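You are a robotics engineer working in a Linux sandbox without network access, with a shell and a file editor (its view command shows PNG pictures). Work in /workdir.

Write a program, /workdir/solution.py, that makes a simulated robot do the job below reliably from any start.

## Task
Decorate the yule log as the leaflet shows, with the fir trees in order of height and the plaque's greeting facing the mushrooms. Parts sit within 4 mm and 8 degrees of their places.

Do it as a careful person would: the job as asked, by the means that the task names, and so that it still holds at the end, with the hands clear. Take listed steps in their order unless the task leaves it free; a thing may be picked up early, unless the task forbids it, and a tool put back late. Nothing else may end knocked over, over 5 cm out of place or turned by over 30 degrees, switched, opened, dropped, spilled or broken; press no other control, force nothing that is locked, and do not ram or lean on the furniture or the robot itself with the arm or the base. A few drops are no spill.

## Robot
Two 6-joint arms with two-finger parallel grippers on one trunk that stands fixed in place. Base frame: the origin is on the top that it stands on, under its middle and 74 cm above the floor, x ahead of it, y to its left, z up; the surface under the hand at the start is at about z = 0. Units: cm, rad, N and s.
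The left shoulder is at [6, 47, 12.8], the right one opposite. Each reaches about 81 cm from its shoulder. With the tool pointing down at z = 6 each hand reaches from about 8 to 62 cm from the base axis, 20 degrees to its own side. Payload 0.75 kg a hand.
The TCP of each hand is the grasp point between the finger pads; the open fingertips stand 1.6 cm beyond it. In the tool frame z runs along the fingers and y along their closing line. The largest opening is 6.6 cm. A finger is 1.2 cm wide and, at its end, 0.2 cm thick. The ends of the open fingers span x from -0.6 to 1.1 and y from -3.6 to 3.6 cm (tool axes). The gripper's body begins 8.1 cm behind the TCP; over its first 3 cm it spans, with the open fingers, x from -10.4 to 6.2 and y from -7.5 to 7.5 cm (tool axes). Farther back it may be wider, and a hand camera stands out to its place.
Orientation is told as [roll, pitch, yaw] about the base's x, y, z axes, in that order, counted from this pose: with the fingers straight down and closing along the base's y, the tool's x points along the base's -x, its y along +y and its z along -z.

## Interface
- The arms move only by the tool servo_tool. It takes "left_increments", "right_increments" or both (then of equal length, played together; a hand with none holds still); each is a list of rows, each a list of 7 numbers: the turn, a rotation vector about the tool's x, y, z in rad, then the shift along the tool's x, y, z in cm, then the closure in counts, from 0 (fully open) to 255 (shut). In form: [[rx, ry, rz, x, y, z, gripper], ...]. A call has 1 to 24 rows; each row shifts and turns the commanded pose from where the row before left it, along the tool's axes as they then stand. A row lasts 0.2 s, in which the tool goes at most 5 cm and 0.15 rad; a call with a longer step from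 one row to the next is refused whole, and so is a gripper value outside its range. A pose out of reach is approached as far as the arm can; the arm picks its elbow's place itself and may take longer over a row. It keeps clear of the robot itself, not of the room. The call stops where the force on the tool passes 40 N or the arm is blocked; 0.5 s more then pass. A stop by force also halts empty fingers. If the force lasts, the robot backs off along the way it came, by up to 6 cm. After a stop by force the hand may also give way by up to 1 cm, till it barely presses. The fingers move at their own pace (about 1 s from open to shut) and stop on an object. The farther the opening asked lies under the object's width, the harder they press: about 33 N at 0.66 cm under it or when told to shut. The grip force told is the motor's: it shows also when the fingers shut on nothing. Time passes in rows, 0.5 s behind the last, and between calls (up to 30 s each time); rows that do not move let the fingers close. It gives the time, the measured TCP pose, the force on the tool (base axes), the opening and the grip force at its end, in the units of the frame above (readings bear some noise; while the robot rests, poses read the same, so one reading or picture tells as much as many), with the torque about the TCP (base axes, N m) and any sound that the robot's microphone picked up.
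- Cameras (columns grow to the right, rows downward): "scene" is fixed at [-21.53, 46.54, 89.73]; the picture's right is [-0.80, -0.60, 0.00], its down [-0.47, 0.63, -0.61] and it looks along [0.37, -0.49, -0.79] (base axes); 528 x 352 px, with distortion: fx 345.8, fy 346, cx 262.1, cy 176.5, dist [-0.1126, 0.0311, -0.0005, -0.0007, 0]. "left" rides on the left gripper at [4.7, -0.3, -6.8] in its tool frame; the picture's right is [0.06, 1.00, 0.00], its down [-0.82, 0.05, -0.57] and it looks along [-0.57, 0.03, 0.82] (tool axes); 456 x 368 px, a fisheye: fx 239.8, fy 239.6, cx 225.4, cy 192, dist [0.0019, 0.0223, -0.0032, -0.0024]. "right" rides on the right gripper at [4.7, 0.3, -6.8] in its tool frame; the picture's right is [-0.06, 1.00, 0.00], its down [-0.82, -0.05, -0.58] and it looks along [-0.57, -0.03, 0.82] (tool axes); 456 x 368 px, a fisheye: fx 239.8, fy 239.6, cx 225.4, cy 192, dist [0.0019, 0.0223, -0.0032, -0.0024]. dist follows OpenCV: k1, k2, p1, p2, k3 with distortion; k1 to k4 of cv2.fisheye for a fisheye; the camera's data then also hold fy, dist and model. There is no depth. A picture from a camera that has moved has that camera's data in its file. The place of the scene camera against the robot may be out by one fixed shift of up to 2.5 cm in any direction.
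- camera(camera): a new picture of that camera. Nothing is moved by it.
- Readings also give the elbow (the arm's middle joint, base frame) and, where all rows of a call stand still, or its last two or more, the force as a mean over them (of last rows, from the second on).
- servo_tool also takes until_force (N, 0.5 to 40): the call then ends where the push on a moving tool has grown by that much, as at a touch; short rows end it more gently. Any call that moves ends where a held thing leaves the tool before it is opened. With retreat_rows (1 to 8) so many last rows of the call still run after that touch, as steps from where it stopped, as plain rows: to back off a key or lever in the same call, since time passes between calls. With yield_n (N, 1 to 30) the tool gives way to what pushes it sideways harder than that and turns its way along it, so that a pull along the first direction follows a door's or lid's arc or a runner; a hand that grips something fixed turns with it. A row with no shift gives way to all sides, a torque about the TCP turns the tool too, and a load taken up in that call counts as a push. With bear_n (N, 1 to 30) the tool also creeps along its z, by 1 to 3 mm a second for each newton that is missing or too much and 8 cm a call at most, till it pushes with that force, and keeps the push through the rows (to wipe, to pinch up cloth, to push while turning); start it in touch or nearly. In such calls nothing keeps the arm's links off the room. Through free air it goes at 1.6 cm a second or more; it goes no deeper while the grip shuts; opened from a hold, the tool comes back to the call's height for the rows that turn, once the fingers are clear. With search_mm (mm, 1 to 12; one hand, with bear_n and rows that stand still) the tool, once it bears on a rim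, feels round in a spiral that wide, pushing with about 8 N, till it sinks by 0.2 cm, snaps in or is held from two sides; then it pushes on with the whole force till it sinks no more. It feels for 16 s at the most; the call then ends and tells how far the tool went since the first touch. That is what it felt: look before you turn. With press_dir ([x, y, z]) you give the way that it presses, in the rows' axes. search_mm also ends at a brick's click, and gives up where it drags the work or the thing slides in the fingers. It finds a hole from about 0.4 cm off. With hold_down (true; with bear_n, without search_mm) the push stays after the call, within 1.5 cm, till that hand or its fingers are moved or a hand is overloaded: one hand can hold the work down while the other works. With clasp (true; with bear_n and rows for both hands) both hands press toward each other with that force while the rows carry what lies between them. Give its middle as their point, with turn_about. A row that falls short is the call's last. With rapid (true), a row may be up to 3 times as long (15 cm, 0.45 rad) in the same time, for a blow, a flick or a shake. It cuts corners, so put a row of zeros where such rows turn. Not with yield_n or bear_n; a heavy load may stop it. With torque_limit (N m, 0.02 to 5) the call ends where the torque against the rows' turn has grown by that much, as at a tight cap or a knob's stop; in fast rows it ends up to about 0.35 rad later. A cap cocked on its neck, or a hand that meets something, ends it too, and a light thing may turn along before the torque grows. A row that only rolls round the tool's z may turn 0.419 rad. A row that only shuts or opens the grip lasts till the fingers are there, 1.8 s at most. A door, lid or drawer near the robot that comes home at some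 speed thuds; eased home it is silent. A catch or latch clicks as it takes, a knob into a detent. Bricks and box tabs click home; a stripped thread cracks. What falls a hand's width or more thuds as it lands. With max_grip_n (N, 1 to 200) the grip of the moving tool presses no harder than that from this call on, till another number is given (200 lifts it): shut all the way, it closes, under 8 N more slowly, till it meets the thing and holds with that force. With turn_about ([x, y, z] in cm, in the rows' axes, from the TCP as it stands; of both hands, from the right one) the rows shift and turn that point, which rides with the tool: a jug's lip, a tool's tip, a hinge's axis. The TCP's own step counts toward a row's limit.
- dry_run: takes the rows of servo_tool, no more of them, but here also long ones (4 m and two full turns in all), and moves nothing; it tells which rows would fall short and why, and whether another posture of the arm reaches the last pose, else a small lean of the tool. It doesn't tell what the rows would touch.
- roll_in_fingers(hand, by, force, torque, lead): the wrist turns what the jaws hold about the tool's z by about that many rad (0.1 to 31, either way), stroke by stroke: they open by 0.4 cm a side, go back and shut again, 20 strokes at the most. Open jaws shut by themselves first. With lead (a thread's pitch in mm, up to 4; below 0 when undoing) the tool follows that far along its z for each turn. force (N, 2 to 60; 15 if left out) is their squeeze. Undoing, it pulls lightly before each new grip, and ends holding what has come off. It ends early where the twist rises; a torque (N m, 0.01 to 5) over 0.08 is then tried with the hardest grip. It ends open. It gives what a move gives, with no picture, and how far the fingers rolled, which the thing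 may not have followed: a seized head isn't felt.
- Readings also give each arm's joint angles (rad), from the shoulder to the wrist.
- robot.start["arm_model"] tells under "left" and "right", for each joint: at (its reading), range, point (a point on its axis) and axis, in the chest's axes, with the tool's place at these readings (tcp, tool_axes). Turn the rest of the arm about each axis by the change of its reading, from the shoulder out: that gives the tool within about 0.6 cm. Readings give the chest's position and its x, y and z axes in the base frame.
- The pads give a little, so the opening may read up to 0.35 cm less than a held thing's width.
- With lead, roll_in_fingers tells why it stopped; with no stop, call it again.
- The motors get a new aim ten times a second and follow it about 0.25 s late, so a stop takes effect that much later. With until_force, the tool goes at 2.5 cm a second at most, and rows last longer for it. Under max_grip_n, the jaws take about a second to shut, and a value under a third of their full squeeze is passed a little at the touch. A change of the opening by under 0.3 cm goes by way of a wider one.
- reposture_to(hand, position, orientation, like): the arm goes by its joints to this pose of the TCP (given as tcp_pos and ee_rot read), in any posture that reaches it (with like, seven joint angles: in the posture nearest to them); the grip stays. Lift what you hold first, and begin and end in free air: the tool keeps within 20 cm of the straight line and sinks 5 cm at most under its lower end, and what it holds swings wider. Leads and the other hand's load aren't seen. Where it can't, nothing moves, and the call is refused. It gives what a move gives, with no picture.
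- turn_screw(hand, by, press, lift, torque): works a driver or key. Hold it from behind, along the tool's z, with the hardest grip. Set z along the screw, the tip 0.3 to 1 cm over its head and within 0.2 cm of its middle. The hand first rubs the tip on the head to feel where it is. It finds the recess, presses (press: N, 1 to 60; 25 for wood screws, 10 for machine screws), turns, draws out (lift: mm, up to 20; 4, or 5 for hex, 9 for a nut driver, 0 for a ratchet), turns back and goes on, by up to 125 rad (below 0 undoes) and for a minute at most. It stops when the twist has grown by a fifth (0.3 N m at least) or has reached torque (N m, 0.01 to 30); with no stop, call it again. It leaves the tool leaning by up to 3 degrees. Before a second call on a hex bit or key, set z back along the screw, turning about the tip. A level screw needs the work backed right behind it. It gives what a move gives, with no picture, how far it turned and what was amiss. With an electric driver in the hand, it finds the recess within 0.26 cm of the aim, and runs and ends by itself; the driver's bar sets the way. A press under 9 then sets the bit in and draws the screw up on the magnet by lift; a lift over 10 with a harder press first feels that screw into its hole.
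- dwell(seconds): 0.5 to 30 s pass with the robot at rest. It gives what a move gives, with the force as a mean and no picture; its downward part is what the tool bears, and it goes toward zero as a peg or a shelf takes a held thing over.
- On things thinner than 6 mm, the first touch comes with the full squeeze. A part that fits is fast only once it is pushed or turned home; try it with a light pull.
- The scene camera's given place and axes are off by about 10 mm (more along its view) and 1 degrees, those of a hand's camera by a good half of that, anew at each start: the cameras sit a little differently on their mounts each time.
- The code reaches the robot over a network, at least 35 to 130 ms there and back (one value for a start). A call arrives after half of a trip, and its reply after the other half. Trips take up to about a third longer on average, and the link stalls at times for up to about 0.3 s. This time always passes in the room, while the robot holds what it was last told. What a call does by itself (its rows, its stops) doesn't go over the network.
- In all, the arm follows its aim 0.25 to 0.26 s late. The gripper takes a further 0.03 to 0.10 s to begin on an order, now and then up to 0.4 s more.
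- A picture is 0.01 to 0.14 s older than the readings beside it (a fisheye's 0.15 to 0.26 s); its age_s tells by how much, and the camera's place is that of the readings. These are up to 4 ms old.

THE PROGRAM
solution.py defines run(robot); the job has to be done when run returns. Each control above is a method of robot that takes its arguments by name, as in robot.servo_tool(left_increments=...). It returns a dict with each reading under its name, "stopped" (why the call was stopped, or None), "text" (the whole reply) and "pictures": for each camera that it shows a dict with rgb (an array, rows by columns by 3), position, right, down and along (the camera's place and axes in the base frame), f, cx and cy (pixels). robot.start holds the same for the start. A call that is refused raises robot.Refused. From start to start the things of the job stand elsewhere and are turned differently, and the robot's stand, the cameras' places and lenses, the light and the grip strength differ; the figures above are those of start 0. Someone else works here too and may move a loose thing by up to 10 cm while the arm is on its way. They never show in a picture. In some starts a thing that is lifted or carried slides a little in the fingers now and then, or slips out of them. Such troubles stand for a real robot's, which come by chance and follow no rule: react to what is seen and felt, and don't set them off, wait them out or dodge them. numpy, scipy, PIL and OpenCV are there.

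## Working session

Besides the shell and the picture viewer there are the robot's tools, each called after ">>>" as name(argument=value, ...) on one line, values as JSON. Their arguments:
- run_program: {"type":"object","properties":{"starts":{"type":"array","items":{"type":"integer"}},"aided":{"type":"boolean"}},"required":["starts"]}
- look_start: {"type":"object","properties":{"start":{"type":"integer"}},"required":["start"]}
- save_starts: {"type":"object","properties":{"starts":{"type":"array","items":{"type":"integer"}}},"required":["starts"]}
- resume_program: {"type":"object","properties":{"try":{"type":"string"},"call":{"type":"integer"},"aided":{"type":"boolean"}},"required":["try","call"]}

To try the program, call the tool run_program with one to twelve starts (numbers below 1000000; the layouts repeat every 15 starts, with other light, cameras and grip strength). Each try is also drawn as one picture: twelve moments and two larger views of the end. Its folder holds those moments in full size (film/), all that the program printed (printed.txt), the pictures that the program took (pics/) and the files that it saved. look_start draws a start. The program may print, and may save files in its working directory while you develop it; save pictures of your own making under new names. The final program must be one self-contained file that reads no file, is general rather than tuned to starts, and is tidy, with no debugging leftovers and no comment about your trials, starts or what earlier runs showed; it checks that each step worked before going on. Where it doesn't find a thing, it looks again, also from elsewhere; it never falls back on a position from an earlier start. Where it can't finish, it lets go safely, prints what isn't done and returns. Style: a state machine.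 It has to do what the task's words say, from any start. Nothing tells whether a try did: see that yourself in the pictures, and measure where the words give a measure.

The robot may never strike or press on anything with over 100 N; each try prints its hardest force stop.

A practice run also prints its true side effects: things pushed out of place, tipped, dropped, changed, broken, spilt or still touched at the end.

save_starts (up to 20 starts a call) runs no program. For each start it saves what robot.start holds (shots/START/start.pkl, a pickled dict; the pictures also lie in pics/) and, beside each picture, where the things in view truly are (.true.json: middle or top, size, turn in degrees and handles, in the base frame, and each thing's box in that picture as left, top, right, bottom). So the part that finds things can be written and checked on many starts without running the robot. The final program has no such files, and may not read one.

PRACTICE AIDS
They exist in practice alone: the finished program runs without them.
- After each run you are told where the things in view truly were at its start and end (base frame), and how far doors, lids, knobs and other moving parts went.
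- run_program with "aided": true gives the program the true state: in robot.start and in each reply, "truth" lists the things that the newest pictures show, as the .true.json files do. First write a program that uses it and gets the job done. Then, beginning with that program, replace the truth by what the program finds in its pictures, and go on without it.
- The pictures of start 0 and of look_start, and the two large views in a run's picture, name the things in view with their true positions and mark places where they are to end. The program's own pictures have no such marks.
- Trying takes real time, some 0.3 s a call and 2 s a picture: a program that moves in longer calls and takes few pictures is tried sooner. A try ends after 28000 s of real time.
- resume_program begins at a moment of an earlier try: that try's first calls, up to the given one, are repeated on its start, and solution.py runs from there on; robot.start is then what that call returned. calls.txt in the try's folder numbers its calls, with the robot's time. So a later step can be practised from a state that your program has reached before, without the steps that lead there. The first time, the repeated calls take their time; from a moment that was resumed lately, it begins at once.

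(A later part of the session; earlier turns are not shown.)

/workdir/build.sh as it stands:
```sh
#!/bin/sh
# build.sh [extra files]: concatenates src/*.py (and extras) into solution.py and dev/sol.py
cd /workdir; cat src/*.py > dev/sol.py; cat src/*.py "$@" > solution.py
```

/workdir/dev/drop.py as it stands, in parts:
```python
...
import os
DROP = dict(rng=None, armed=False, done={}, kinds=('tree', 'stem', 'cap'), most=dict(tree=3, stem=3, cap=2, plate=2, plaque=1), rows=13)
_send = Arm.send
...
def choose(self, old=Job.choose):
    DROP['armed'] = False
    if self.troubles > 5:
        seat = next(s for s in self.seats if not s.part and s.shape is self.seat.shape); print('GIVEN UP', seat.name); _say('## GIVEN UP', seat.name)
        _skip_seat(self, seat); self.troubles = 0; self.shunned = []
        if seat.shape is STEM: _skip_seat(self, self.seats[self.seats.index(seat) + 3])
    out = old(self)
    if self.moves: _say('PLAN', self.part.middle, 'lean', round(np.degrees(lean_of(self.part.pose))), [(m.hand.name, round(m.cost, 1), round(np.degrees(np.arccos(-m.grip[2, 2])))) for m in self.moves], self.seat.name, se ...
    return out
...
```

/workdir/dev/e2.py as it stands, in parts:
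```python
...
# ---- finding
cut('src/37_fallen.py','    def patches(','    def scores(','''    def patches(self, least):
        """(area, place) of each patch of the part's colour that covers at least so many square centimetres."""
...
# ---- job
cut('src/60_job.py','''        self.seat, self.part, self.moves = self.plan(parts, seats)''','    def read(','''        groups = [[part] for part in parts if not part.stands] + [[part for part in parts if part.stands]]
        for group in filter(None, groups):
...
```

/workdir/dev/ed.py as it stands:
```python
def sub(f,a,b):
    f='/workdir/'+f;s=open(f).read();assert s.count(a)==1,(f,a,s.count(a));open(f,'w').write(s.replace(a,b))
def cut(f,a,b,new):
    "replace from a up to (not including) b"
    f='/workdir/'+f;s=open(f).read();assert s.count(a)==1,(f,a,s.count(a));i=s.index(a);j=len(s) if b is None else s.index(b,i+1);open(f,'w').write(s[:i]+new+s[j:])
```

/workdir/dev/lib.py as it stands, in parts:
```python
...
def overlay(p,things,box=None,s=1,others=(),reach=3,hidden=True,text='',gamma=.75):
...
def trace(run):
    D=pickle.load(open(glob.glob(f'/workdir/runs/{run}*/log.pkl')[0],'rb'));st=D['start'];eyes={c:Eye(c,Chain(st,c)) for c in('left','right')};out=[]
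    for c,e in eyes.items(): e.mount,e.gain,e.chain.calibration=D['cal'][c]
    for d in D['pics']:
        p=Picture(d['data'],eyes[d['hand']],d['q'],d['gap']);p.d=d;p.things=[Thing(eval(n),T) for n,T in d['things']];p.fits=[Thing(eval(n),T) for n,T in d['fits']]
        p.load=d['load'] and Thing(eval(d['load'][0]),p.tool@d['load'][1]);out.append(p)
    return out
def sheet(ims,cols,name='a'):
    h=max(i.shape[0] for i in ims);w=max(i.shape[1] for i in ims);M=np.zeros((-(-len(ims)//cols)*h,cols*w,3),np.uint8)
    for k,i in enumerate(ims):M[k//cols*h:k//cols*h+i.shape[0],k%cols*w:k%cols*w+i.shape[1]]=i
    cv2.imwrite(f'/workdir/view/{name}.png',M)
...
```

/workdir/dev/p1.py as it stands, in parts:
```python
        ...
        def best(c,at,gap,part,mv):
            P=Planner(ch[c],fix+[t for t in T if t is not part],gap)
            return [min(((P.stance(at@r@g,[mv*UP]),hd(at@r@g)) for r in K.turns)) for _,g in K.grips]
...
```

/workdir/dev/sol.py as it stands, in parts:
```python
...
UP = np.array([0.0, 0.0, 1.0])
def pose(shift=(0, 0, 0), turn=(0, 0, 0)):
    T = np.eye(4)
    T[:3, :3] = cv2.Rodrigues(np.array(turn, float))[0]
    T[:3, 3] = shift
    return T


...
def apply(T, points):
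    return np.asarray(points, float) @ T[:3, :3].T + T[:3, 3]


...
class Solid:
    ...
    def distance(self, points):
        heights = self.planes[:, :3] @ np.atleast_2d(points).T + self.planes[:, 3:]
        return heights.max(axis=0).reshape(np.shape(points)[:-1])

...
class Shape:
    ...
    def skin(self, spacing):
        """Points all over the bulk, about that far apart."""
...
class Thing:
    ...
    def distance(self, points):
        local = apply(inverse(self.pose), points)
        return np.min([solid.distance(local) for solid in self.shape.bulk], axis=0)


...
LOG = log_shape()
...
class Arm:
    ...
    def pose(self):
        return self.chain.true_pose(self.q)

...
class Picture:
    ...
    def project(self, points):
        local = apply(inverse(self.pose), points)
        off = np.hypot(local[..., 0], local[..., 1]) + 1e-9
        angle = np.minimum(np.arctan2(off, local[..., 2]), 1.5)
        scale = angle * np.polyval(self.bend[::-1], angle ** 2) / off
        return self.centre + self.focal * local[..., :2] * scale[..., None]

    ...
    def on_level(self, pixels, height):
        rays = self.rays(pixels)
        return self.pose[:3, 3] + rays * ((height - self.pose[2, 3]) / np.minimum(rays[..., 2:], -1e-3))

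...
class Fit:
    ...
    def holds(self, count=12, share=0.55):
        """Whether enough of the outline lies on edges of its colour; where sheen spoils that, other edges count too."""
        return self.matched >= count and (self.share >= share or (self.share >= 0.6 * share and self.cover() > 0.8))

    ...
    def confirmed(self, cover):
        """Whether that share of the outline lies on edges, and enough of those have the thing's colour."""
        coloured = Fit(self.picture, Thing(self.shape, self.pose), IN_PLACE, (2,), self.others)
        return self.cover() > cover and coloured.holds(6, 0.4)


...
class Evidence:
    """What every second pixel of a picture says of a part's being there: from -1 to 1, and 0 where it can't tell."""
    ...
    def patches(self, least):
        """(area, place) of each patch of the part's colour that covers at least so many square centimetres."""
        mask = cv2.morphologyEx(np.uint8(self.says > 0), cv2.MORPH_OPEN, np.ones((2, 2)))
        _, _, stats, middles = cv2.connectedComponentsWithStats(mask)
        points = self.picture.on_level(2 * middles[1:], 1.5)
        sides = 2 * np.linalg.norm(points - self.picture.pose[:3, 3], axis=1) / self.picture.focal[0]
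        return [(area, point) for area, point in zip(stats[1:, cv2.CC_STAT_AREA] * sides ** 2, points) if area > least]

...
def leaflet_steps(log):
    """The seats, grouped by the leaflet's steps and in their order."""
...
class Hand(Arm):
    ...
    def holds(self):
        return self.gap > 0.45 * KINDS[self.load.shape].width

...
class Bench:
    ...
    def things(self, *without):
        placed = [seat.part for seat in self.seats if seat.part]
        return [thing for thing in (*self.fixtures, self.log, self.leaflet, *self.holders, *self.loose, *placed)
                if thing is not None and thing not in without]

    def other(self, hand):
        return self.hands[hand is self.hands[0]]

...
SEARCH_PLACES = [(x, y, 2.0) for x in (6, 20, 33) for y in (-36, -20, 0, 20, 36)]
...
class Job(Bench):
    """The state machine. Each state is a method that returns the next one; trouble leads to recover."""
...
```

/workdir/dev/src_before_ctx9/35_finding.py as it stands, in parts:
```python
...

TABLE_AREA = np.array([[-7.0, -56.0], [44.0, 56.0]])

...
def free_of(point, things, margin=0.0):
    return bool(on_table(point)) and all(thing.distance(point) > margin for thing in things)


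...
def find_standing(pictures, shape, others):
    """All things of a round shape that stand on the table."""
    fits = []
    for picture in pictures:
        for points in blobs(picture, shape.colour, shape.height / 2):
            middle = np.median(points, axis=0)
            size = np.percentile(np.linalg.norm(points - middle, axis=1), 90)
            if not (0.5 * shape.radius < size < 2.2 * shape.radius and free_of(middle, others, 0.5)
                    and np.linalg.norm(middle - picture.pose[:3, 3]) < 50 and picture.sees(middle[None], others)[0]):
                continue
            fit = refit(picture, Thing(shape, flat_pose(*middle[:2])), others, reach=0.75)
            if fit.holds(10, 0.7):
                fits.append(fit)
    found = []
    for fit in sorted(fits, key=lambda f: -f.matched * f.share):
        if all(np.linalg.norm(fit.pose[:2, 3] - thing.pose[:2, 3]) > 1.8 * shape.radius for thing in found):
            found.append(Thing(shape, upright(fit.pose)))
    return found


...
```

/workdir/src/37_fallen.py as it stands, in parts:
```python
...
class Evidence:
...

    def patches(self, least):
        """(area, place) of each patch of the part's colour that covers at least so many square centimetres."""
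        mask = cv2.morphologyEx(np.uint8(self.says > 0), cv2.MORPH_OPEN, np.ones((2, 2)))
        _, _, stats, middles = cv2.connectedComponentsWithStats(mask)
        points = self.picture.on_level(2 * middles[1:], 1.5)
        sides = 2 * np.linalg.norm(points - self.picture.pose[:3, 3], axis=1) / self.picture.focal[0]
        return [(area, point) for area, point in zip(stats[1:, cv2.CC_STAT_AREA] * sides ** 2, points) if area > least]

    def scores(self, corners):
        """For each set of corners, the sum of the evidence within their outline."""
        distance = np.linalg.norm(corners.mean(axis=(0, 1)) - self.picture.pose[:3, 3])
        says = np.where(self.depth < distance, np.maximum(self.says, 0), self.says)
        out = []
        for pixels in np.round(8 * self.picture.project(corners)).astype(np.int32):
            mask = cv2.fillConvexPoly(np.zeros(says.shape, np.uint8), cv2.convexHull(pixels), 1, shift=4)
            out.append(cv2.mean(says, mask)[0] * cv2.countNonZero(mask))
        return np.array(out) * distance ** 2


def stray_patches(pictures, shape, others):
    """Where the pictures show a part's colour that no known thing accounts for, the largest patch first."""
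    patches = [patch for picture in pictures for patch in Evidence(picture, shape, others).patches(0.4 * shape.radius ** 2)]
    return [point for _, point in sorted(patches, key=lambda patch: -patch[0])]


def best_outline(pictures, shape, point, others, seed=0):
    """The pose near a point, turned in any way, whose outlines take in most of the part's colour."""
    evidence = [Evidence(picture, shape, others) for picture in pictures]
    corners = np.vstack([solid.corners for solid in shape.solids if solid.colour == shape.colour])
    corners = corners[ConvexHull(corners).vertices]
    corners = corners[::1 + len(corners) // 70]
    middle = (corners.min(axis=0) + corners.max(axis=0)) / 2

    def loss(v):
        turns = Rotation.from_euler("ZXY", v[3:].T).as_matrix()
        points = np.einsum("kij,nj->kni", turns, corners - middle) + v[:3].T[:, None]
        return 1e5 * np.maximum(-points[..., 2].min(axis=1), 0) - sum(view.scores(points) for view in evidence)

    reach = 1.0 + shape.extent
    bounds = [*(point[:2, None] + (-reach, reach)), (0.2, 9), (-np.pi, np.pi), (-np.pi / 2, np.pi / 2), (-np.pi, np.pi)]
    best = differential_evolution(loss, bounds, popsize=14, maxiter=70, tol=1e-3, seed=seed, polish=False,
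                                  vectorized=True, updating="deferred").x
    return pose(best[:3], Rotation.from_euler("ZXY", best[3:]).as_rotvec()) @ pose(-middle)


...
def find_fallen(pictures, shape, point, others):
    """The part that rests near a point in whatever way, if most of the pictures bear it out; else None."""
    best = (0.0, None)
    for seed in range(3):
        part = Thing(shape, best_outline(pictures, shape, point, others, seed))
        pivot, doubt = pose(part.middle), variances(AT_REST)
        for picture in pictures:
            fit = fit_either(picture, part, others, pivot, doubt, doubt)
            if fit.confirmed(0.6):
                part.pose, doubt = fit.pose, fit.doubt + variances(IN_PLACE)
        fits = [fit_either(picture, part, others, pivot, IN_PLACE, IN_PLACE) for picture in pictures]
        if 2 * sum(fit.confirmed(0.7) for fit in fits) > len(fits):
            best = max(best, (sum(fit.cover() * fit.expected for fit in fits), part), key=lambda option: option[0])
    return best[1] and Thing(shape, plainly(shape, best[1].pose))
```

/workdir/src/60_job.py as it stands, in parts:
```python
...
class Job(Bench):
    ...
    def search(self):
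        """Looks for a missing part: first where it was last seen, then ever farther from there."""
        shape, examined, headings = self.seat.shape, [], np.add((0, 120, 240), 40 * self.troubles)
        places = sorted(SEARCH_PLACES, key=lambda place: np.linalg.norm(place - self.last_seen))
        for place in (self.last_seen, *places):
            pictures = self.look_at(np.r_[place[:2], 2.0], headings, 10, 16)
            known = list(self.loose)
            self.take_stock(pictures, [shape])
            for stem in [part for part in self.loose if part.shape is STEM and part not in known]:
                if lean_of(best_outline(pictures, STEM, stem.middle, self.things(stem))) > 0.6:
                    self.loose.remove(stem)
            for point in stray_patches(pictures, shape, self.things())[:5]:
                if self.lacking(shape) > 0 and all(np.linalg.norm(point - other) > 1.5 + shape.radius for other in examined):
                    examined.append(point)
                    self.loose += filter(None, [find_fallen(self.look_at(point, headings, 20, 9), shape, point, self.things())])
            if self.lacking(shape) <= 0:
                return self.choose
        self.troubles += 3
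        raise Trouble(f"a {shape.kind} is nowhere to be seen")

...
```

>>> run_program(starts=[0,1,4,5], aided=true)

```text
start 0: the program ran to its end; ended at 2166 s after 842 calls; force stops 0; side effects: none; picture: runs/027_start0/film.png
truly, at the start (base frame, cm): chocolate end plate middle [20.1, 35.7, 4.6], turned -55.0 degrees; chocolate end plate middle [23.2, 31.1, 4.6], turned -55.0 degrees; greeting plaque middle [26.4, 26.6, 2.7], turned 35.0 degrees; tall fir tree middle [26.6, -35.3, 4.8], turned 81.0 degrees; medium fir tree middle [25.6, -41.9, 4.3], turned 81.0 degrees; small fir tree middle [27.6, -28.8, 3.9], turned 81.0 degrees; mushroom stem middle [0.4, 20.5, 1.7], turned 91.0 degrees; mushroom cap middle [3.6, -23.5, 0.9], turned 105.0 degrees; mushroom stem middle [11.6, 25.3, 1.7], turned 114.0 degrees; mushroom cap middle [16.9, -22.5, 0.9], turned 101.0 degrees; mushroom stem middle [2.6, 16.5, 1.7], turned 102.0 degrees; mushroom cap middle [2.9, -34.5, 0.9], turned 72.0 degrees; yule log leaflet middle [34.6, -2.1, 14.5], turned -90.0 degrees; yule log middle [16.5, -2.2, 3.8], turned -90.0 degrees; tree block middle [26.6, -35.3, 1.5], turned -99.0 degrees; chocolate rack middle [23.2, 31.1, 0.9], turned -55.0 degrees
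truly, at the end (base frame, cm): chocolate end plate middle [20.1, 35.7, 4.6], turned -55.0 degrees; chocolate end plate middle [23.2, 31.1, 4.6], turned -55.0 degrees; greeting plaque middle [26.4, 26.6, 2.7], turned 35.0 degrees; tall fir tree middle [19.1, 7.0, 9.4], turned -161.0 degrees; medium fir tree middle [19.1, 1.9, 8.9], turned -92.0 degrees; small fir tree middle [19.1, -2.5, 8.5], turned 82.0 degrees; mushroom stem middle [11.2, 0.2, 2.5], turned -94.0 degrees; mushroom cap middle [3.4, -23.7, 0.9], turned 111.0 degrees; mushroom stem middle [11.3, 11.7, 2.5], turned 123.0 degrees; mushroom cap middle [11.2, 0.3, 4.3], turned -58.0 degrees; mushroom cap middle [11.6, -10.6, 4.3], turned -159.0 degrees; tree block middle [26.8, -35.5, 1.5], turned -98.0 degrees; chocolate rack middle [23.2, 31.1, 0.9], turned -55.0 degrees; yule log leaflet middle [34.6, -2.1, 14.5], turned -90.0 degrees; yule log middle [16.5, -2.3, 3.8], turned -90.0 degrees
carry tall fir tree injected slip
carry medium fir tree injected slip
fetch medium fir tree the tree is not where it was
carry small fir tree injected slip
carry middle stem injected slip
carry left stem injected slip
choose left stem no grip brings the left stem to its place
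choose left stem no grip brings the left stem to its place
choose left stem no grip brings the left stem to its place
choose left stem no grip brings the left stem to its place
choose left stem no grip brings the left stem to its place
choose left stem no grip brings the left stem to its place
GIVEN UP left stem
carry middle cap injected slip
fetch middle cap the cap is not where it was
carry middle cap injected slip
The yule log is decorated.

start 1: the program ran to its end; ended at 2242 s after 902 calls; force stops 0; side effects: none; picture: runs/027_start1/film.png
truly, at the start (base frame, cm): chocolate end plate middle [27.1, 35.0, 4.6], turned -76.0 degrees; chocolate end plate middle [28.5, 29.7, 4.6], turned -76.0 degrees; greeting plaque middle [29.8, 24.3, 2.7], turned 14.0 degrees; tall fir tree middle [28.0, -36.1, 4.8], turned 114.0 degrees; medium fir tree middle [30.7, -42.1, 4.3], turned 114.0 degrees; small fir tree middle [25.3, -30.1, 3.9], turned 114.0 degrees; mushroom stem middle [18.8, 32.4, 1.7], turned 119.0 degrees; mushroom cap middle [22.5, -22.3, 0.9], turned 91.0 degrees; mushroom stem middle [0.7, 27.3, 1.7], turned 123.0 degrees; mushroom cap middle [10.8, -23.7, 0.9], turned 91.0 degrees; mushroom stem middle [16.9, 19.1, 1.7], turned 90.0 degrees; mushroom cap middle [11.2, -32.2, 0.9], turned 112.0 degrees; yule log leaflet middle [35.2, -2.6, 14.5], turned -90.0 degrees; yule log middle [16.5, -2.2, 3.8], turned -90.0 degrees; chocolate rack middle [28.5, 29.7, 0.9], turned -76.0 degrees; tree block middle [28.0, -36.1, 1.5], turned -66.0 degrees
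truly, at the end (base frame, cm): chocolate end plate middle [27.1, 35.0, 4.6], turned -76.0 degrees; chocolate end plate middle [28.5, 29.7, 4.6], turned -76.0 degrees; greeting plaque middle [29.8, 24.3, 2.7], turned 14.0 degrees; tall fir tree middle [19.1, 7.2, 9.4], turned -121.0 degrees; medium fir tree middle [19.1, 2.1, 8.9], turned -130.0 degrees; small fir tree middle [19.1, -2.4, 8.5], turned 92.0 degrees; mushroom stem middle [11.6, 6.4, 2.5], turned 95.0 degrees; mushroom cap middle [11.5, 6.4, 4.3], turned 9.0 degrees; mushroom stem middle [11.3, 0.4, 2.5], turned -17.0 degrees; mushroom cap middle [11.3, 0.5, 4.3], turned -11.0 degrees; mushroom stem middle [11.6, -10.6, 2.5], turned -45.0 degrees; mushroom cap middle [11.5, -10.5, 4.3], turned -77.0 degrees; tree block middle [28.2, -35.9, 1.5], turned -67.0 degrees; chocolate rack middle [28.5, 29.7, 0.9], turned -76.0 degrees; yule log leaflet middle [35.2, -2.6, 14.5], turned -90.0 degrees; yule log middle [16.5, -2.1, 3.8], turned -90.0 degrees
carry tall fir tree injected slip
carry medium fir tree injected slip
carry small fir tree injected slip
carry middle stem injected slip
carry left stem injected slip
carry right stem injected slip
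fetch middle cap the cap is not where it was
carry middle cap injected slip
carry left cap injected slip
The yule log is decorated.

start 4: the program ran to its end; ended at 5954 s after 2201 calls; force stops 0; side effects: yl stem2 on the floor; picture: runs/027_start4/film.png
truly, at the start (base frame, cm): chocolate end plate middle [18.2, 32.7, 4.6], turned -82.0 degrees; chocolate end plate middle [19.0, 27.3, 4.6], turned -82.0 degrees; greeting plaque middle [19.8, 21.8, 2.7], turned 8.0 degrees; tall fir tree middle [22.5, -34.3, 4.8], turned 80.0 degrees; medium fir tree middle [21.4, -40.8, 4.3], turned 80.0 degrees; small fir tree middle [23.6, -27.8, 3.9], turned 80.0 degrees; mushroom stem middle [9.9, 31.8, 1.7], turned 64.0 degrees; mushroom cap middle [13.7, -23.9, 0.9], turned 108.0 degrees; mushroom stem middle [3.5, 27.3, 1.7], turned 90.0 degrees; mushroom cap middle [4.3, -31.9, 0.9], turned 52.0 degrees; mushroom stem middle [2.2, 8.0, 1.7], turned 103.0 degrees; mushroom cap middle [11.0, -30.1, 0.9], turned 93.0 degrees; yule log leaflet middle [36.2, 1.4, 14.5], turned -92.0 degrees; yule log middle [16.5, -2.2, 3.8], turned -90.0 degrees; chocolate rack middle [19.0, 27.3, 0.9], turned -82.0 degrees; tree block middle [22.5, -34.3, 1.5], turned -100.0 degrees
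truly, at the end (base frame, cm): chocolate end plate middle [18.2, 32.7, 4.6], turned -82.0 degrees; chocolate end plate middle [19.0, 27.3, 4.6], turned -82.0 degrees; greeting plaque middle [19.8, 21.8, 2.7], turned 8.0 degrees; tall fir tree middle [19.1, 7.1, 9.4], turned 40.0 degrees; medium fir tree middle [19.1, 2.0, 8.9], turned 68.0 degrees; small fir tree middle [19.1, -2.5, 8.5], turned 69.0 degrees; mushroom stem middle [11.2, 0.3, 2.5], turned -113.0 degrees; mushroom cap middle [9.9, -17.3, 1.7], turned 79.0 degrees; mushroom stem middle [11.5, 6.3, 2.5], turned 39.0 degrees; mushroom cap middle [11.1, 0.4, 4.3], turned 103.0 degrees; mushroom stem middle [-34.0, -8.2, -73.0], turned 102.0 degrees; mushroom cap middle [11.5, 6.3, 4.3], turned -139.0 degrees; tree block middle [22.2, -34.1, 1.5], turned -100.0 degrees; chocolate rack middle [19.0, 27.3, 0.9], turned -82.0 degrees; yule log middle [16.5, -2.2, 3.8], turned -90.0 degrees; yule log leaflet middle [36.2, 1.4, 14.5], turned -92.0 degrees
carry tall fir tree injected slip
carry medium fir tree injected slip
carry small fir tree injected slip
carry left stem injected slip
carry middle stem injected slip
carry right stem injected slip
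search right stem a stem is nowhere to be seen
search right stem a stem is nowhere to be seen
GIVEN UP right stem
carry middle cap injected slip
fetch left cap the cap is not where it was
carry left cap injected slip
The yule log is decorated.

start 5: the program ran to its end; ended at 3479 s after 1270 calls; force stops 0; side effects: none; picture: runs/027_start5/film.png
truly, at the start (base frame, cm): chocolate end plate middle [16.5, 32.6, 4.6], turned -79.0 degrees; chocolate end plate middle [17.6, 27.2, 4.6], turned -79.0 degrees; greeting plaque middle [18.6, 21.8, 2.7], turned 11.0 degrees; tall fir tree middle [25.0, -34.8, 4.8], turned 68.0 degrees; medium fir tree middle [22.6, -40.9, 4.3], turned 68.0 degrees; small fir tree middle [27.5, -28.7, 3.9], turned 68.0 degrees; mushroom stem middle [2.0, 29.9, 1.7], turned 93.0 degrees; mushroom cap middle [14.7, -22.5, 0.9], turned 128.0 degrees; mushroom stem middle [2.8, 25.3, 1.7], turned 99.0 degrees; mushroom cap middle [7.0, -32.2, 0.9], turned 87.0 degrees; mushroom stem middle [4.0, 17.6, 1.7], turned 94.0 degrees; mushroom cap middle [14.2, -35.0, 0.9], turned 99.0 degrees; yule log leaflet middle [34.6, -1.6, 14.5], turned -89.0 degrees; yule log middle [16.5, -2.2, 3.8], turned -90.0 degrees; tree block middle [25.0, -34.8, 1.5], turned -112.0 degrees; chocolate rack middle [17.6, 27.2, 0.9], turned -79.0 degrees
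truly, at the end (base frame, cm): chocolate end plate middle [16.5, 32.6, 4.6], turned -79.0 degrees; chocolate end plate middle [17.6, 27.2, 4.6], turned -79.0 degrees; greeting plaque middle [18.6, 21.8, 2.7], turned 11.0 degrees; tall fir tree middle [19.1, 7.0, 9.4], turned -36.0 degrees; medium fir tree middle [18.1, -38.8, 1.6], turned 135.0 degrees; small fir tree middle [26.1, -22.3, 1.5], turned -102.0 degrees; mushroom stem middle [11.5, -10.7, 2.5], turned 41.0 degrees; mushroom cap middle [11.1, 0.3, 4.3], turned 169.0 degrees; mushroom stem middle [11.2, 0.3, 2.5], turned -155.0 degrees; mushroom cap middle [11.6, -10.7, 4.3], turned -113.0 degrees; mushroom stem middle [11.5, 6.3, 2.5], turned -19.0 degrees; mushroom cap middle [11.5, 6.3, 4.3], turned -145.0 degrees; tree block middle [24.9, -35.0, 1.5], turned -112.0 degrees; chocolate rack middle [17.6, 27.2, 0.9], turned -79.0 degrees; yule log middle [16.5, -2.2, 3.8], turned -90.0 degrees; yule log leaflet middle [34.6, -1.6, 14.5], turned -89.0 degrees
carry tall fir tree injected slip
carry medium fir tree injected slip
search medium fir tree a tree is nowhere to be seen
choose medium fir tree  grip brings the medium fir tree to its place
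GIVEN UP medium fir tree
carry small fir tree injected slip
choose small fir tree o grip brings the small fir tree to its place
choose small fir tree o grip brings the small fir tree to its place
choose small fir tree o grip brings the small fir tree to its place
choose small fir tree o grip brings the small fir tree to its place
choose small fir tree o grip brings the small fir tree to its place
GIVEN UP small fir tree
carry left stem injected slip
carry right stem injected slip
carry right stem injected slip
choose right stem no grip brings the right stem to its place
choose right stem no grip brings the right stem to its place
carry middle cap injected slip
carry left cap injected slip
choose left cap no grip brings the left cap to its place
choose left cap no grip brings the left cap to its place
The yule log is decorated.
```

```bash
cd /workdir; for s in 0 4 5; do echo start $s; grep -E "^(FALL|FOUND|PLAN|## |  !!)" runs/027_start$s/trace.txt | sed 's/array(//g; s/np.float64//g; s/mushroom //; s/ fir tree//; s/  */ /g' | grep -v "injected" | grep -v "^PLAN.*lean 0 " | cut -c1-135 | awk '!s[substr($0,1,12)]++ || !/TROUBLE/' | head -42; done
```

```text
start 0
FALL tree row 1 at [ 21.48 -33.48 11.19] gap 0.0
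FALL tree row 7 at [ 14.99 -21.56 17.34] gap 0.0
## TROUBLE fetch medium the tree is not where it was
FOUND [40, 41, 42] [ 11.29 -23.68 1.5 ] ([ 11.79, -24.79, 1.62]), 109) truth ([12.3, -24.7, 1.6], 109)
PLAN [ 11.79 -24.79 1.62] lean 109 [('right', (4.8), 70)] medium [18.86 1.83 5.22]
FALL tree row 1 at [ 18.87 -27.08 12.71] gap 0.0
FALL stem row 4 at [ 5.53 12.8 8.96] gap 0.0
FOUND [70, 71, 72] [-5.69 25.45 1.5 ] None truth ([2.6, 16.5, 1.7], 0)
FOUND [73, 74, 75] [-5.62 12.2 1.5 ] None truth ([2.6, 16.5, 1.7], 0)
FOUND [76, 77, 78] [ 25.58 -19.57 1.5 ] None truth ([7.6, 18.7, 1.0], 91)
FOUND [79, 80, 81] [ 29.95 -49.82 1.5 ] None truth ([2.6, 16.5, 1.7], 0)
FOUND [82, 83, 84] [-5.55 16.23 1.5 ] None truth ([2.6, 16.5, 1.7], 0)
FOUND [88, 89, 90] [-5.66 30.42 1.5 ] None truth ([2.6, 16.5, 1.7], 0)
FOUND [91, 92, 93] [-5.52 19.13 1.5 ] None truth ([2.6, 16.5, 1.7], 0)
FOUND [94, 95, 96] [ 27.4 -48.71 1.5 ] None truth ([2.6, 16.5, 1.7], 0)
FOUND [97, 98, 99] [-5.45 22.85 1.5 ] None truth ([2.6, 16.5, 1.7], 0)
FOUND [103, 104, 105] [ 23.48 -11.51 1.5 ] None truth ([7.6, 18.7, 1.0], 91)
FOUND [106, 107, 108] [ 23.67 -14.65 1.5 ] None truth ([7.6, 18.7, 1.0], 91)
FOUND [109, 110, 111] [ -5.6 -23.61 1.5 ] None truth ([2.6, 16.5, 1.7], 0)
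FOUND [112, 113, 114] [ 6.61 18.63 1.5 ] ([ 7.25, 18.89, 1.16]), 90) truth ([7.6, 18.7, 1.0], 91)
PLAN [ 7.25 18.89 1.16] lean 90 [('left', (7.8), 53)] stem [ 2. 24. 0.]
FALL stem row 9 at [11.16 6.2 4.47] gap 0.01
## TROUBLE choose left stem no grip brings the left stem to its place
## GIVEN UP left stem
FALL cap row 1 at [ 7.65 -19.85 6.22] gap 0.01
FALL cap row 3 at [ 3.86 -20.53 11.29] gap 0.0
start 4
FALL tree row 2 at [ 20.8 -27.96 12.21] gap 0.01
FALL tree row 4 at [ 19.66 -23.8 16.19] gap 0.0
FOUND [36, 37, 38] [ 11.76 -28.56 1.5 ] ([ 10.92, -28.64, 1.71]), 109) truth ([11.0, -28.6, 1.6], 109)
PLAN [ 10.92 -28.64 1.71] lean 109 [('right', (11.9), 80)] tree [ 9.27 -25.19 2.83]
PLAN [ 6. -24. 1.6] lean 109 [('right', (1.3), 52)] medium [19.57 2.07 5.22]
FALL tree row 1 at [ 19.86 -23.64 15.43] gap 0.0
FALL stem row 10 at [12.97 19.23 5.96] gap 0.0
FOUND [66, 67, 68] [-4.87 21. 1.5 ] None truth ([3.5, 27.3, 1.7], 0)
FOUND [69, 70, 71] [-5.26 37.78 1.5 ] None truth ([3.5, 27.3, 1.7], 0)
FOUND [72, 73, 74] [ 8.87 23.2 1.5 ] ([ 8.82, 22.77, 1.19]), 91) truth ([8.2, 22.4, 1.0], 91)
PLAN [ 8.82 22.77 1.19] lean 91 [('left', (7.4), 53)] stem [ 2. 16. 0.]
FALL stem row 4 at [7.63 8.85 7.91] gap 0.0
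FOUND [93, 94, 95] [-5.35 28.01 1.5 ] None truth ([4.6, 19.0, 1.0], 91)
FOUND [96, 97, 98] [-5.25 10.19 1.5 ] None truth ([2.2, 8.0, 1.7], 0)
FOUND [99, 100, 101] [ -4.87 -29.4 1.5 ] None truth ([2.2, 8.0, 1.7], 0)
FOUND [102, 103, 104] [ -5.31 -16.19 1.5 ] None truth ([2.2, 8.0, 1.7], 0)
FOUND [105, 106, 107] [ 24.99 -18.67 1.5 ] None truth ([11.5, 6.2, 2.5], 0)
FOUND [111, 112, 113] [-5.23 22.23 1.5 ] None truth ([4.6, 19.0, 1.0], 91)
FOUND [114, 115, 116] [ -5.45 -24.41 1.5 ] None truth ([2.2, 8.0, 1.7], 0)
FOUND [117, 118, 119] [ 24.57 -11.96 1.5 ] None truth ([11.5, 6.2, 2.5], 0)
FOUND [120, 121, 122] [ 4.94 18.37 1.5 ] ([ 5.27, 19.37, 1.2 ]), 90) truth ([4.6, 19.0, 1.0], 91)
PLAN [ 5.27 19.37 1.2 ] lean 90 [('left', (9.3), 53)] stem [ 6. 20. 0.]
 !! ['heard: thud, thud']
FALL stem row 12 at [12.18 -1.1 13.77] gap 0.02
FOUND [138, 139, 140] [-5.01 20.81 1.5 ] None truth ([11.5, 6.2, 2.5], 0)
FOUND [141, 142, 143] [ -5.15 -26.97 1.5 ] None truth ([11.2, 0.3, 2.5], 0)
FOUND [144, 145, 146] [ 24.53 -10.1 1.5 ] None truth ([11.2, 0.3, 2.5], 0)
FOUND [147, 148, 149] [ 23.28 -14.66 1.5 ] None truth ([11.2, 0.3, 2.5], 0)
FOUND [150, 151, 152] [-5.03 9.48 1.5 ] None truth ([11.5, 6.2, 2.5], 0)
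FOUND [156, 157, 158] [ -5.47 -24.29 1.5 ] None truth ([11.2, 0.3, 2.5], 0)
FOUND [] [-5.64 3.14 1.5 ] None truth None
FOUND [162, 163, 164] [-4.79 15.8 1.5 ] None truth ([11.5, 6.2, 2.5], 0)
FOUND [165, 166, 167] [ 15.82 -11.3 1.5 ] None truth ([11.2, 0.3, 2.5], 0)
FOUND [168, 169, 170] [ -4.23 -11.98 1.5 ] None truth ([11.2, 0.3, 2.5], 0)
FOUND [171, 172, 173] [ 21.1 -10.23 1.5 ] None truth ([11.2, 0.3, 2.5], 0)
FOUND [174, 175, 176] [14.84 6.7 1.5 ] None truth ([11.5, 6.2, 2.5], 0)
FOUND [] [-5.51 -3.99 1.5 ] None truth None
FOUND [180, 181, 182] [26.81 -3.13 1.5 ] None truth ([11.2, 0.3, 2.5], 0)
FOUND [183, 184, 185] [ -5.54 -16.8 1.5 ] None truth ([11.2, 0.3, 2.5], 0)
FOUND [189, 190, 191] [ -4.56 -31.16 1.5 ] None truth ([11.2, 0.3, 2.5], 0)
FOUND [192, 193, 194] [ -4.4 -20.06 1.5 ] None truth ([11.2, 0.3, 2.5], 0)
FOUND [195, 196, 197] [15.77 -7.74 1.5 ] None truth ([11.2, 0.3, 2.5], 0)
start 5
FALL tree row 5 at [ 20.47 -27.31 15.1 ] gap 0.01
FOUND [24, 25, 26] [ 33.79 -38.41 1.5 ] ([ 33.82, -39.08, 1.49]), 109) truth ([34.4, -38.9, 1.8], 109)
PLAN [ 33.82 -39.08 1.49] lean 109 [('right', (9.8), 80)] tree [ 5.68 -25.34 3.14]
PLAN [ 2. -24. 1.76] lean 109 [('right', (1.3), 52)] tall [18.34 7.05 5.22]
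FALL tree row 12 at [ 14.56 -27.92 14.26] gap 0.0
FOUND [43, 44, 45] [ 18.15 -40.11 1.5 ] None truth ([18.1, -38.8, 1.6], 109)
FOUND [84, 85, 86] [ 19.19 -46.65 1.5 ] None truth ([18.1, -38.8, 1.6], 109)
## TROUBLE search medium a tree is nowhere to be seen
FOUND [96, 97, 98] [ 17.72 -38.49 1.5 ] ([ 17.58, -38.85, 1.59]), 110) truth ([18.1, -38.8, 1.6], 109)
## TROUBLE choose medium no grip brings the medium fir tree to its place
## GIVEN UP medium
 !! ['heard: thud']
FALL tree row 9 at [ 12.7 -26.2 15.51] gap 0.0
FOUND [105, 106, 107] [ 17.99 -37.88 1.5 ] ([ 17.42, -39.03, 2.18]), 104) truth ([18.1, -38.8, 1.6], 109)
FOUND [111, 112, 113] [ 18.14 -38.28 1.5 ] ([ 17.24, -39.12, 2. ]), 108) truth ([18.1, -38.8, 1.6], 109)
FOUND [117, 118, 119] [ 18.07 -38.23 1.5 ] ([ 17.39, -38.87, 2.27]), 103) truth ([18.1, -38.8, 1.6], 109)
FOUND [123, 124, 125] [ 17.84 -38.21 1.5 ] ([ 17.32, -39.11, 1.99]), 105) truth ([18.1, -38.8, 1.6], 109)
FOUND [129, 130, 131] [ 18.15 -38.29 1.5 ] ([ 17.23, -39.1 , 1.96]), 107) truth ([18.1, -38.8, 1.6], 109)
## GIVEN UP small
 !! ['heard: thud']
FALL stem row 9 at [11.58 8.4 8.86] gap 0.0
FOUND [138, 139, 140] [ 9.15 11.83 1.5 ] None truth ([4.0, 17.6, 1.7], 0)
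FOUND [141, 142, 143] [-5.93 25.58 1.5 ] None truth ([2.0, 29.9, 1.7], 0)
FOUND [144, 145, 146] [ -5.47 -20.22 1.5 ] None truth ([4.0, 17.6, 1.7], 0)
FOUND [147, 148, 149] [-5.43 9.83 1.5 ] None truth ([4.0, 17.6, 1.7], 0)
FOUND [150, 151, 152] [ 22.09 -17.75 1.5 ] None truth ([15.3, 17.3, 1.1], 90)
FOUND [156, 157, 158] [ 23.25 -12.06 1.5 ] None truth ([15.3, 17.3, 1.1], 90)
FOUND [159, 160, 161] [-5.92 21.88 1.5 ] None truth ([4.0, 17.6, 1.7], 0)
FOUND [162, 163, 164] [14.65 16.47 1.5 ] ([14.69, 17.31, 1.16]), 89) truth ([15.3, 17.3, 1.1], 90)
FOUND [168, 169, 170] [ -4.71 -14.29 1.5 ] None truth ([4.0, 17.6, 1.7], 0)
FOUND [171, 172, 173] [ 24.77 -48.78 1.5 ] None truth ([15.3, 17.3, 1.1], 90)
FOUND [174, 175, 176] [ 20.81 -10.5 1.5 ] None truth ([15.3, 17.3, 1.1], 90)
FOUND [177, 178, 179] [14.84 -2.68 1.5 ] ([17.6 , -2.21, 6.81]), 103) truth ([15.3, 17.3, 1.1], 90)
PLAN [14.69 17.31 1.16] lean 89 [('left', (18.7), 70)] stem [ 1.72 25.62 1.04]
PLAN [ 2. 24. 1.04] lean 90 [('right', (7.3), 46)] stem [ 2. -24. 0.]
FALL stem row 3 at [10.35 3.19 13.39] gap 0.0
FALL stem row 1 at [ 4.14 16.18 9.77] gap 0.02
FOUND [210, 211, 212] [10.34 9.85 1.5 ] ([10.78, 6.83, 2.04]), 43) truth ([11.5, 6.3, 2.5], 0)
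FOUND [216, 217, 218] [-5.09 14.62 1.5 ] None truth ([4.9, 28.7, 1.0], 91)
FOUND [219, 220, 221] [ -5.07 -31.93 1.5 ] None truth ([11.2, 0.2, 2.5], 0)
FOUND [222, 223, 224] [ 3.8 28.78 1.5 ] ([ 4.15, 28.96, 1.05]), 92) truth ([4.9, 28.7, 1.0], 91)
PLAN [ 4.15 28.96 1.05] lean 92 [('left', (18.2), 80)] stem [ 3.54 20.56 1.04]
```

```bash
cd /workdir/dev; cat > d4.py <<'E'
from lib import *
run=sys.argv[1];P=trace(run);ims=[];shape=eval(sys.argv[2])
for n in map(int,sys.argv[3:]):
    p=P[n];e=Evidence(p,shape,p.things);im=overlay(p,[],text=str(n))
    m=cv2.resize(np.uint8(e.says>0),(456,368),interpolation=cv2.INTER_NEAREST);c,_=cv2.findContours(m,cv2.RETR_LIST,cv2.CHAIN_APPROX_NONE);cv2.drawContours(im,c,-1,(255,0,255),1)
    for a,pt in e.patches(.4*shape.radius**2):cv2.putText(im,f'{a:.0f}',tuple(p.project(pt).astype(int).tolist()),0,.4,(0,255,0))
    ims.append(im)
sheet(ims,3)
E
python d4.py 027_start0 STEM 67 68 69 85 86 87
```

```text
(no output)
```

View /workdir/view/a.png

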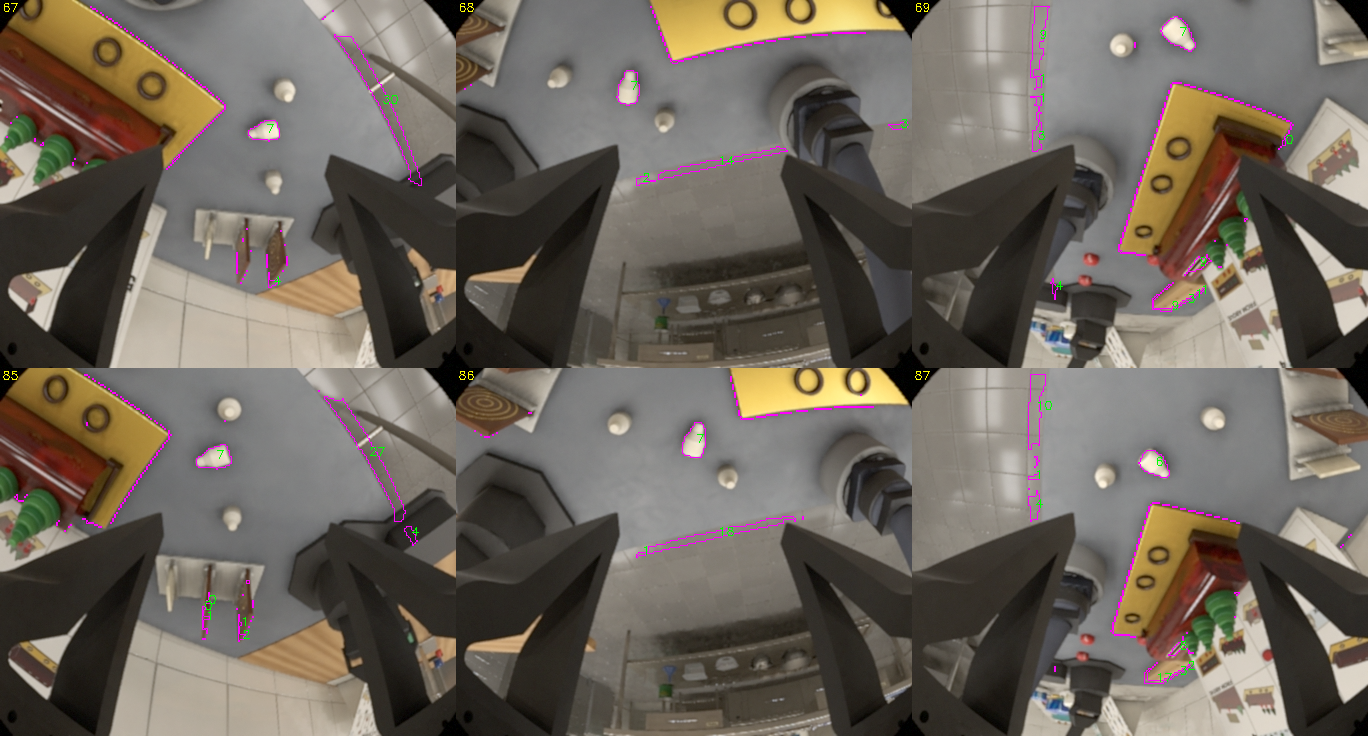

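```bash
cd /workdir/dev; cat > e3.py <<'E'
from ed import *
cut('src/37_fallen.py','    def patches(','    def scores(','''    def patches(self):
        """The place of each near patch of the part's colour that is more than a thin fringe."""
        mask = np.uint8(self.says > 0)
        count, labels, _, middles = cv2.connectedComponentsWithStats(mask)
        inward = cv2.distanceTransform(mask, cv2.DIST_L2, 3)
        points = self.picture.on_level(2 * middles, 1.5)
        distances = np.linalg.norm(points - self.picture.pose[:3, 3], axis=1)
        return [points[k] for k in range(1, count) if distances[k] < 45
                and (2 * inward[labels == k].max() - 1) * distances[k] / self.picture.focal[0] > 0.55]

''')
cut('src/37_fallen.py','def stray_patches(','def best_outline(','''def stray_patches(pictures, shape, others):
    """Where the pictures show a part's colour that no known thing accounts for; first where they agree best."""
    evidence = [Evidence(picture, shape, others) for picture in pictures]
    core = 0.6 * np.array(list(itertools.product((-1, 1), repeat=3)))
    return sorted((point for view in evidence for point in view.patches()),
                  key=lambda point: -sum(view.scores((point + core)[None])[0] for view in evidence))


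''')
sub('src/37_fallen.py','''        if 2 * sum(fit.confirmed(0.7) for fit in fits) > len(fits):''','''        skin = apply(part.pose, shape.skin(0.8))
        room = min(skin[:, 2].min(), *(other.distance(skin).min() for other in others))
        if abs(room) < 0.7 and 2 * sum(fit.confirmed(0.7) for fit in fits) > len(fits):''')
sub('src/37_fallen.py','if most of the pictures bear it out; else None.','if it touches something and most pictures show it; else None.')
sub('src/35_finding.py','[[-7.0, -56.0]','[[-4.5, -56.0]')
sub('src/35_finding.py','''            if fit.holds(10, 0.7):
                fits.append(fit)''','''            if fit.holds(10, 0.7) and free_of(fit.pose[:3, 3] + 0.4 * UP, others, 0.3):
                fits.append(fit)''')
sub('src/60_job.py','self.things())[:5]:','self.things())[:6]:')
E
python e3.py; cd ..; ./build.sh; cd dev; cat > d5.py <<'E'
from lib import *
for run in sys.argv[1:]:
    P=trace(run)
    for n,p in enumerate(P):
        if p.d['state']=='search' and P[n-1].d['state']!='search':
            pics=P[n:n+3];shape=next(s.shape for st in leaflet_steps(Thing(LOG)) for s in st if s.name==p.d['seat'])
            pts=stray_patches(pics,shape,p.things);u=[]
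            for x in pts:
                if all(np.linalg.norm(x-y)>1.5+shape.radius for y in u):u.append(x)
            tr={tuple(x['centre'][:2]) for q in pics for x in q.d['truth'] if shape.kind in x['name'] and 'block' not in x['name'] and x['tilt']>5}
            print(run[-1],n,shape.kind,len(pts),[tuple(x[:2].round().astype(int).tolist()) for x in u],'true',tr)
E
python d5.py 027_start0 027_start1 027_start4 027_start5 | grep -v "cap 0\|tree 0"
```

```text
0 21 tree 3 [(26, -35)] true set()
0 33 tree 3 [(11, -24)] true {(12.3, -24.7)}
0 37 tree 5 [(27, -29), (12, -24)] true {(12.3, -24.7)}
0 55 tree 2 [(28, -30)] true set()
0 67 stem 3 [(7, 19)] true {(7.6, 18.7)}
0 127 stem 6 [(11, 12), (22, -17), (24, -12), (9, -3)] true set()
0 136 stem 3 [(11, 12)] true set()
0 161 cap 5 [(16, -20), (4, -23)] true set()
1 21 tree 2 [(15, -36)] true {(16.5, -36.7)}
1 40 tree 3 [(18, -26)] true {(18.0, -26.2)}
1 58 tree 1 [(23, -19)] true {(23.1, -20.2)}
1 76 stem 3 [(24, -11), (5, 22), (23, -17)] true {(6.7, 23.0)}
1 107 stem 3 [(15, 35)] true {(15.7, 34.7)}
1 131 stem 4 [(16, 22), (22, -17), (23, -10)] true {(17.8, 22.1)}
1 150 cap 3 [(22, -25)] true set()
1 156 cap 2 [(11, -21)] true set()
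1 168 cap 3 [(21, -20)] true set()
4 21 tree 3 [(21, -35)] true set()
4 33 tree 3 [(12, -28)] true {(11.0, -28.6)}
4 51 tree 3 [(23, -28)] true set()
4 63 stem 3 [(9, 23)] true {(8.2, 22.4)}
4 90 stem 3 [(5, 19), (26, -11)] true {(4.6, 19.0)}
4 135 stem 2 [(23, -15), (24, -10)] true {(-34.0, -8.2)}
4 489 cap 9 [(9, -22), (1, -25), (10, -32)] true set()
5 21 tree 2 [(34, -39)] true {(34.4, -38.9)}
5 40 tree 3 [(17, -40)] true {(17.9, -40.2)}
5 102 tree 4 [(18, -38), (24, -22)] true {(18.1, -38.8), (26.1, -22.3)}
5 135 stem 9 [(15, 16), (23, -4), (22, -9), (22, -17), (23, 2), (10, 12)] true {(15.3, 17.3)}
5 195 stem 8 [(4, 13), (1, 30), (24, 4), (22, -1), (22, -16), (24, -11), (9, 9)] true set()
5 207 stem 3 [(11, 10), (28, -26), (26, -23)] true {(4.9, 28.7)}
5 240 cap 3 [(11, -29)] true set()
5 252 cap 3 [(12, -18)] true {(11.9, -18.7)}
5 261 cap 3 [(11, -19)] true {(11.9, -18.7)}
```

```bash
cd /workdir; sed -i "s/kinds=('tree', 'stem', 'cap')/kinds=('plate',)/; s/rows=13)/rows=15)/; s/if self.troubles > 5:/if self.troubles > 3:/" dev/drop.py; cat >> dev/drop.py <<'E'
def search(self, old=Job.search):
    keep = list(SEARCH_PLACES); SEARCH_PLACES[:] = sorted(keep, key=lambda p: np.linalg.norm(p - self.last_seen))[:3]
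    try: return old(self)
    finally: SEARCH_PLACES[:] = keep
Job.search = search
E
./build.sh dev/trace.py dev/drop.py
```

```text
(no output)
```

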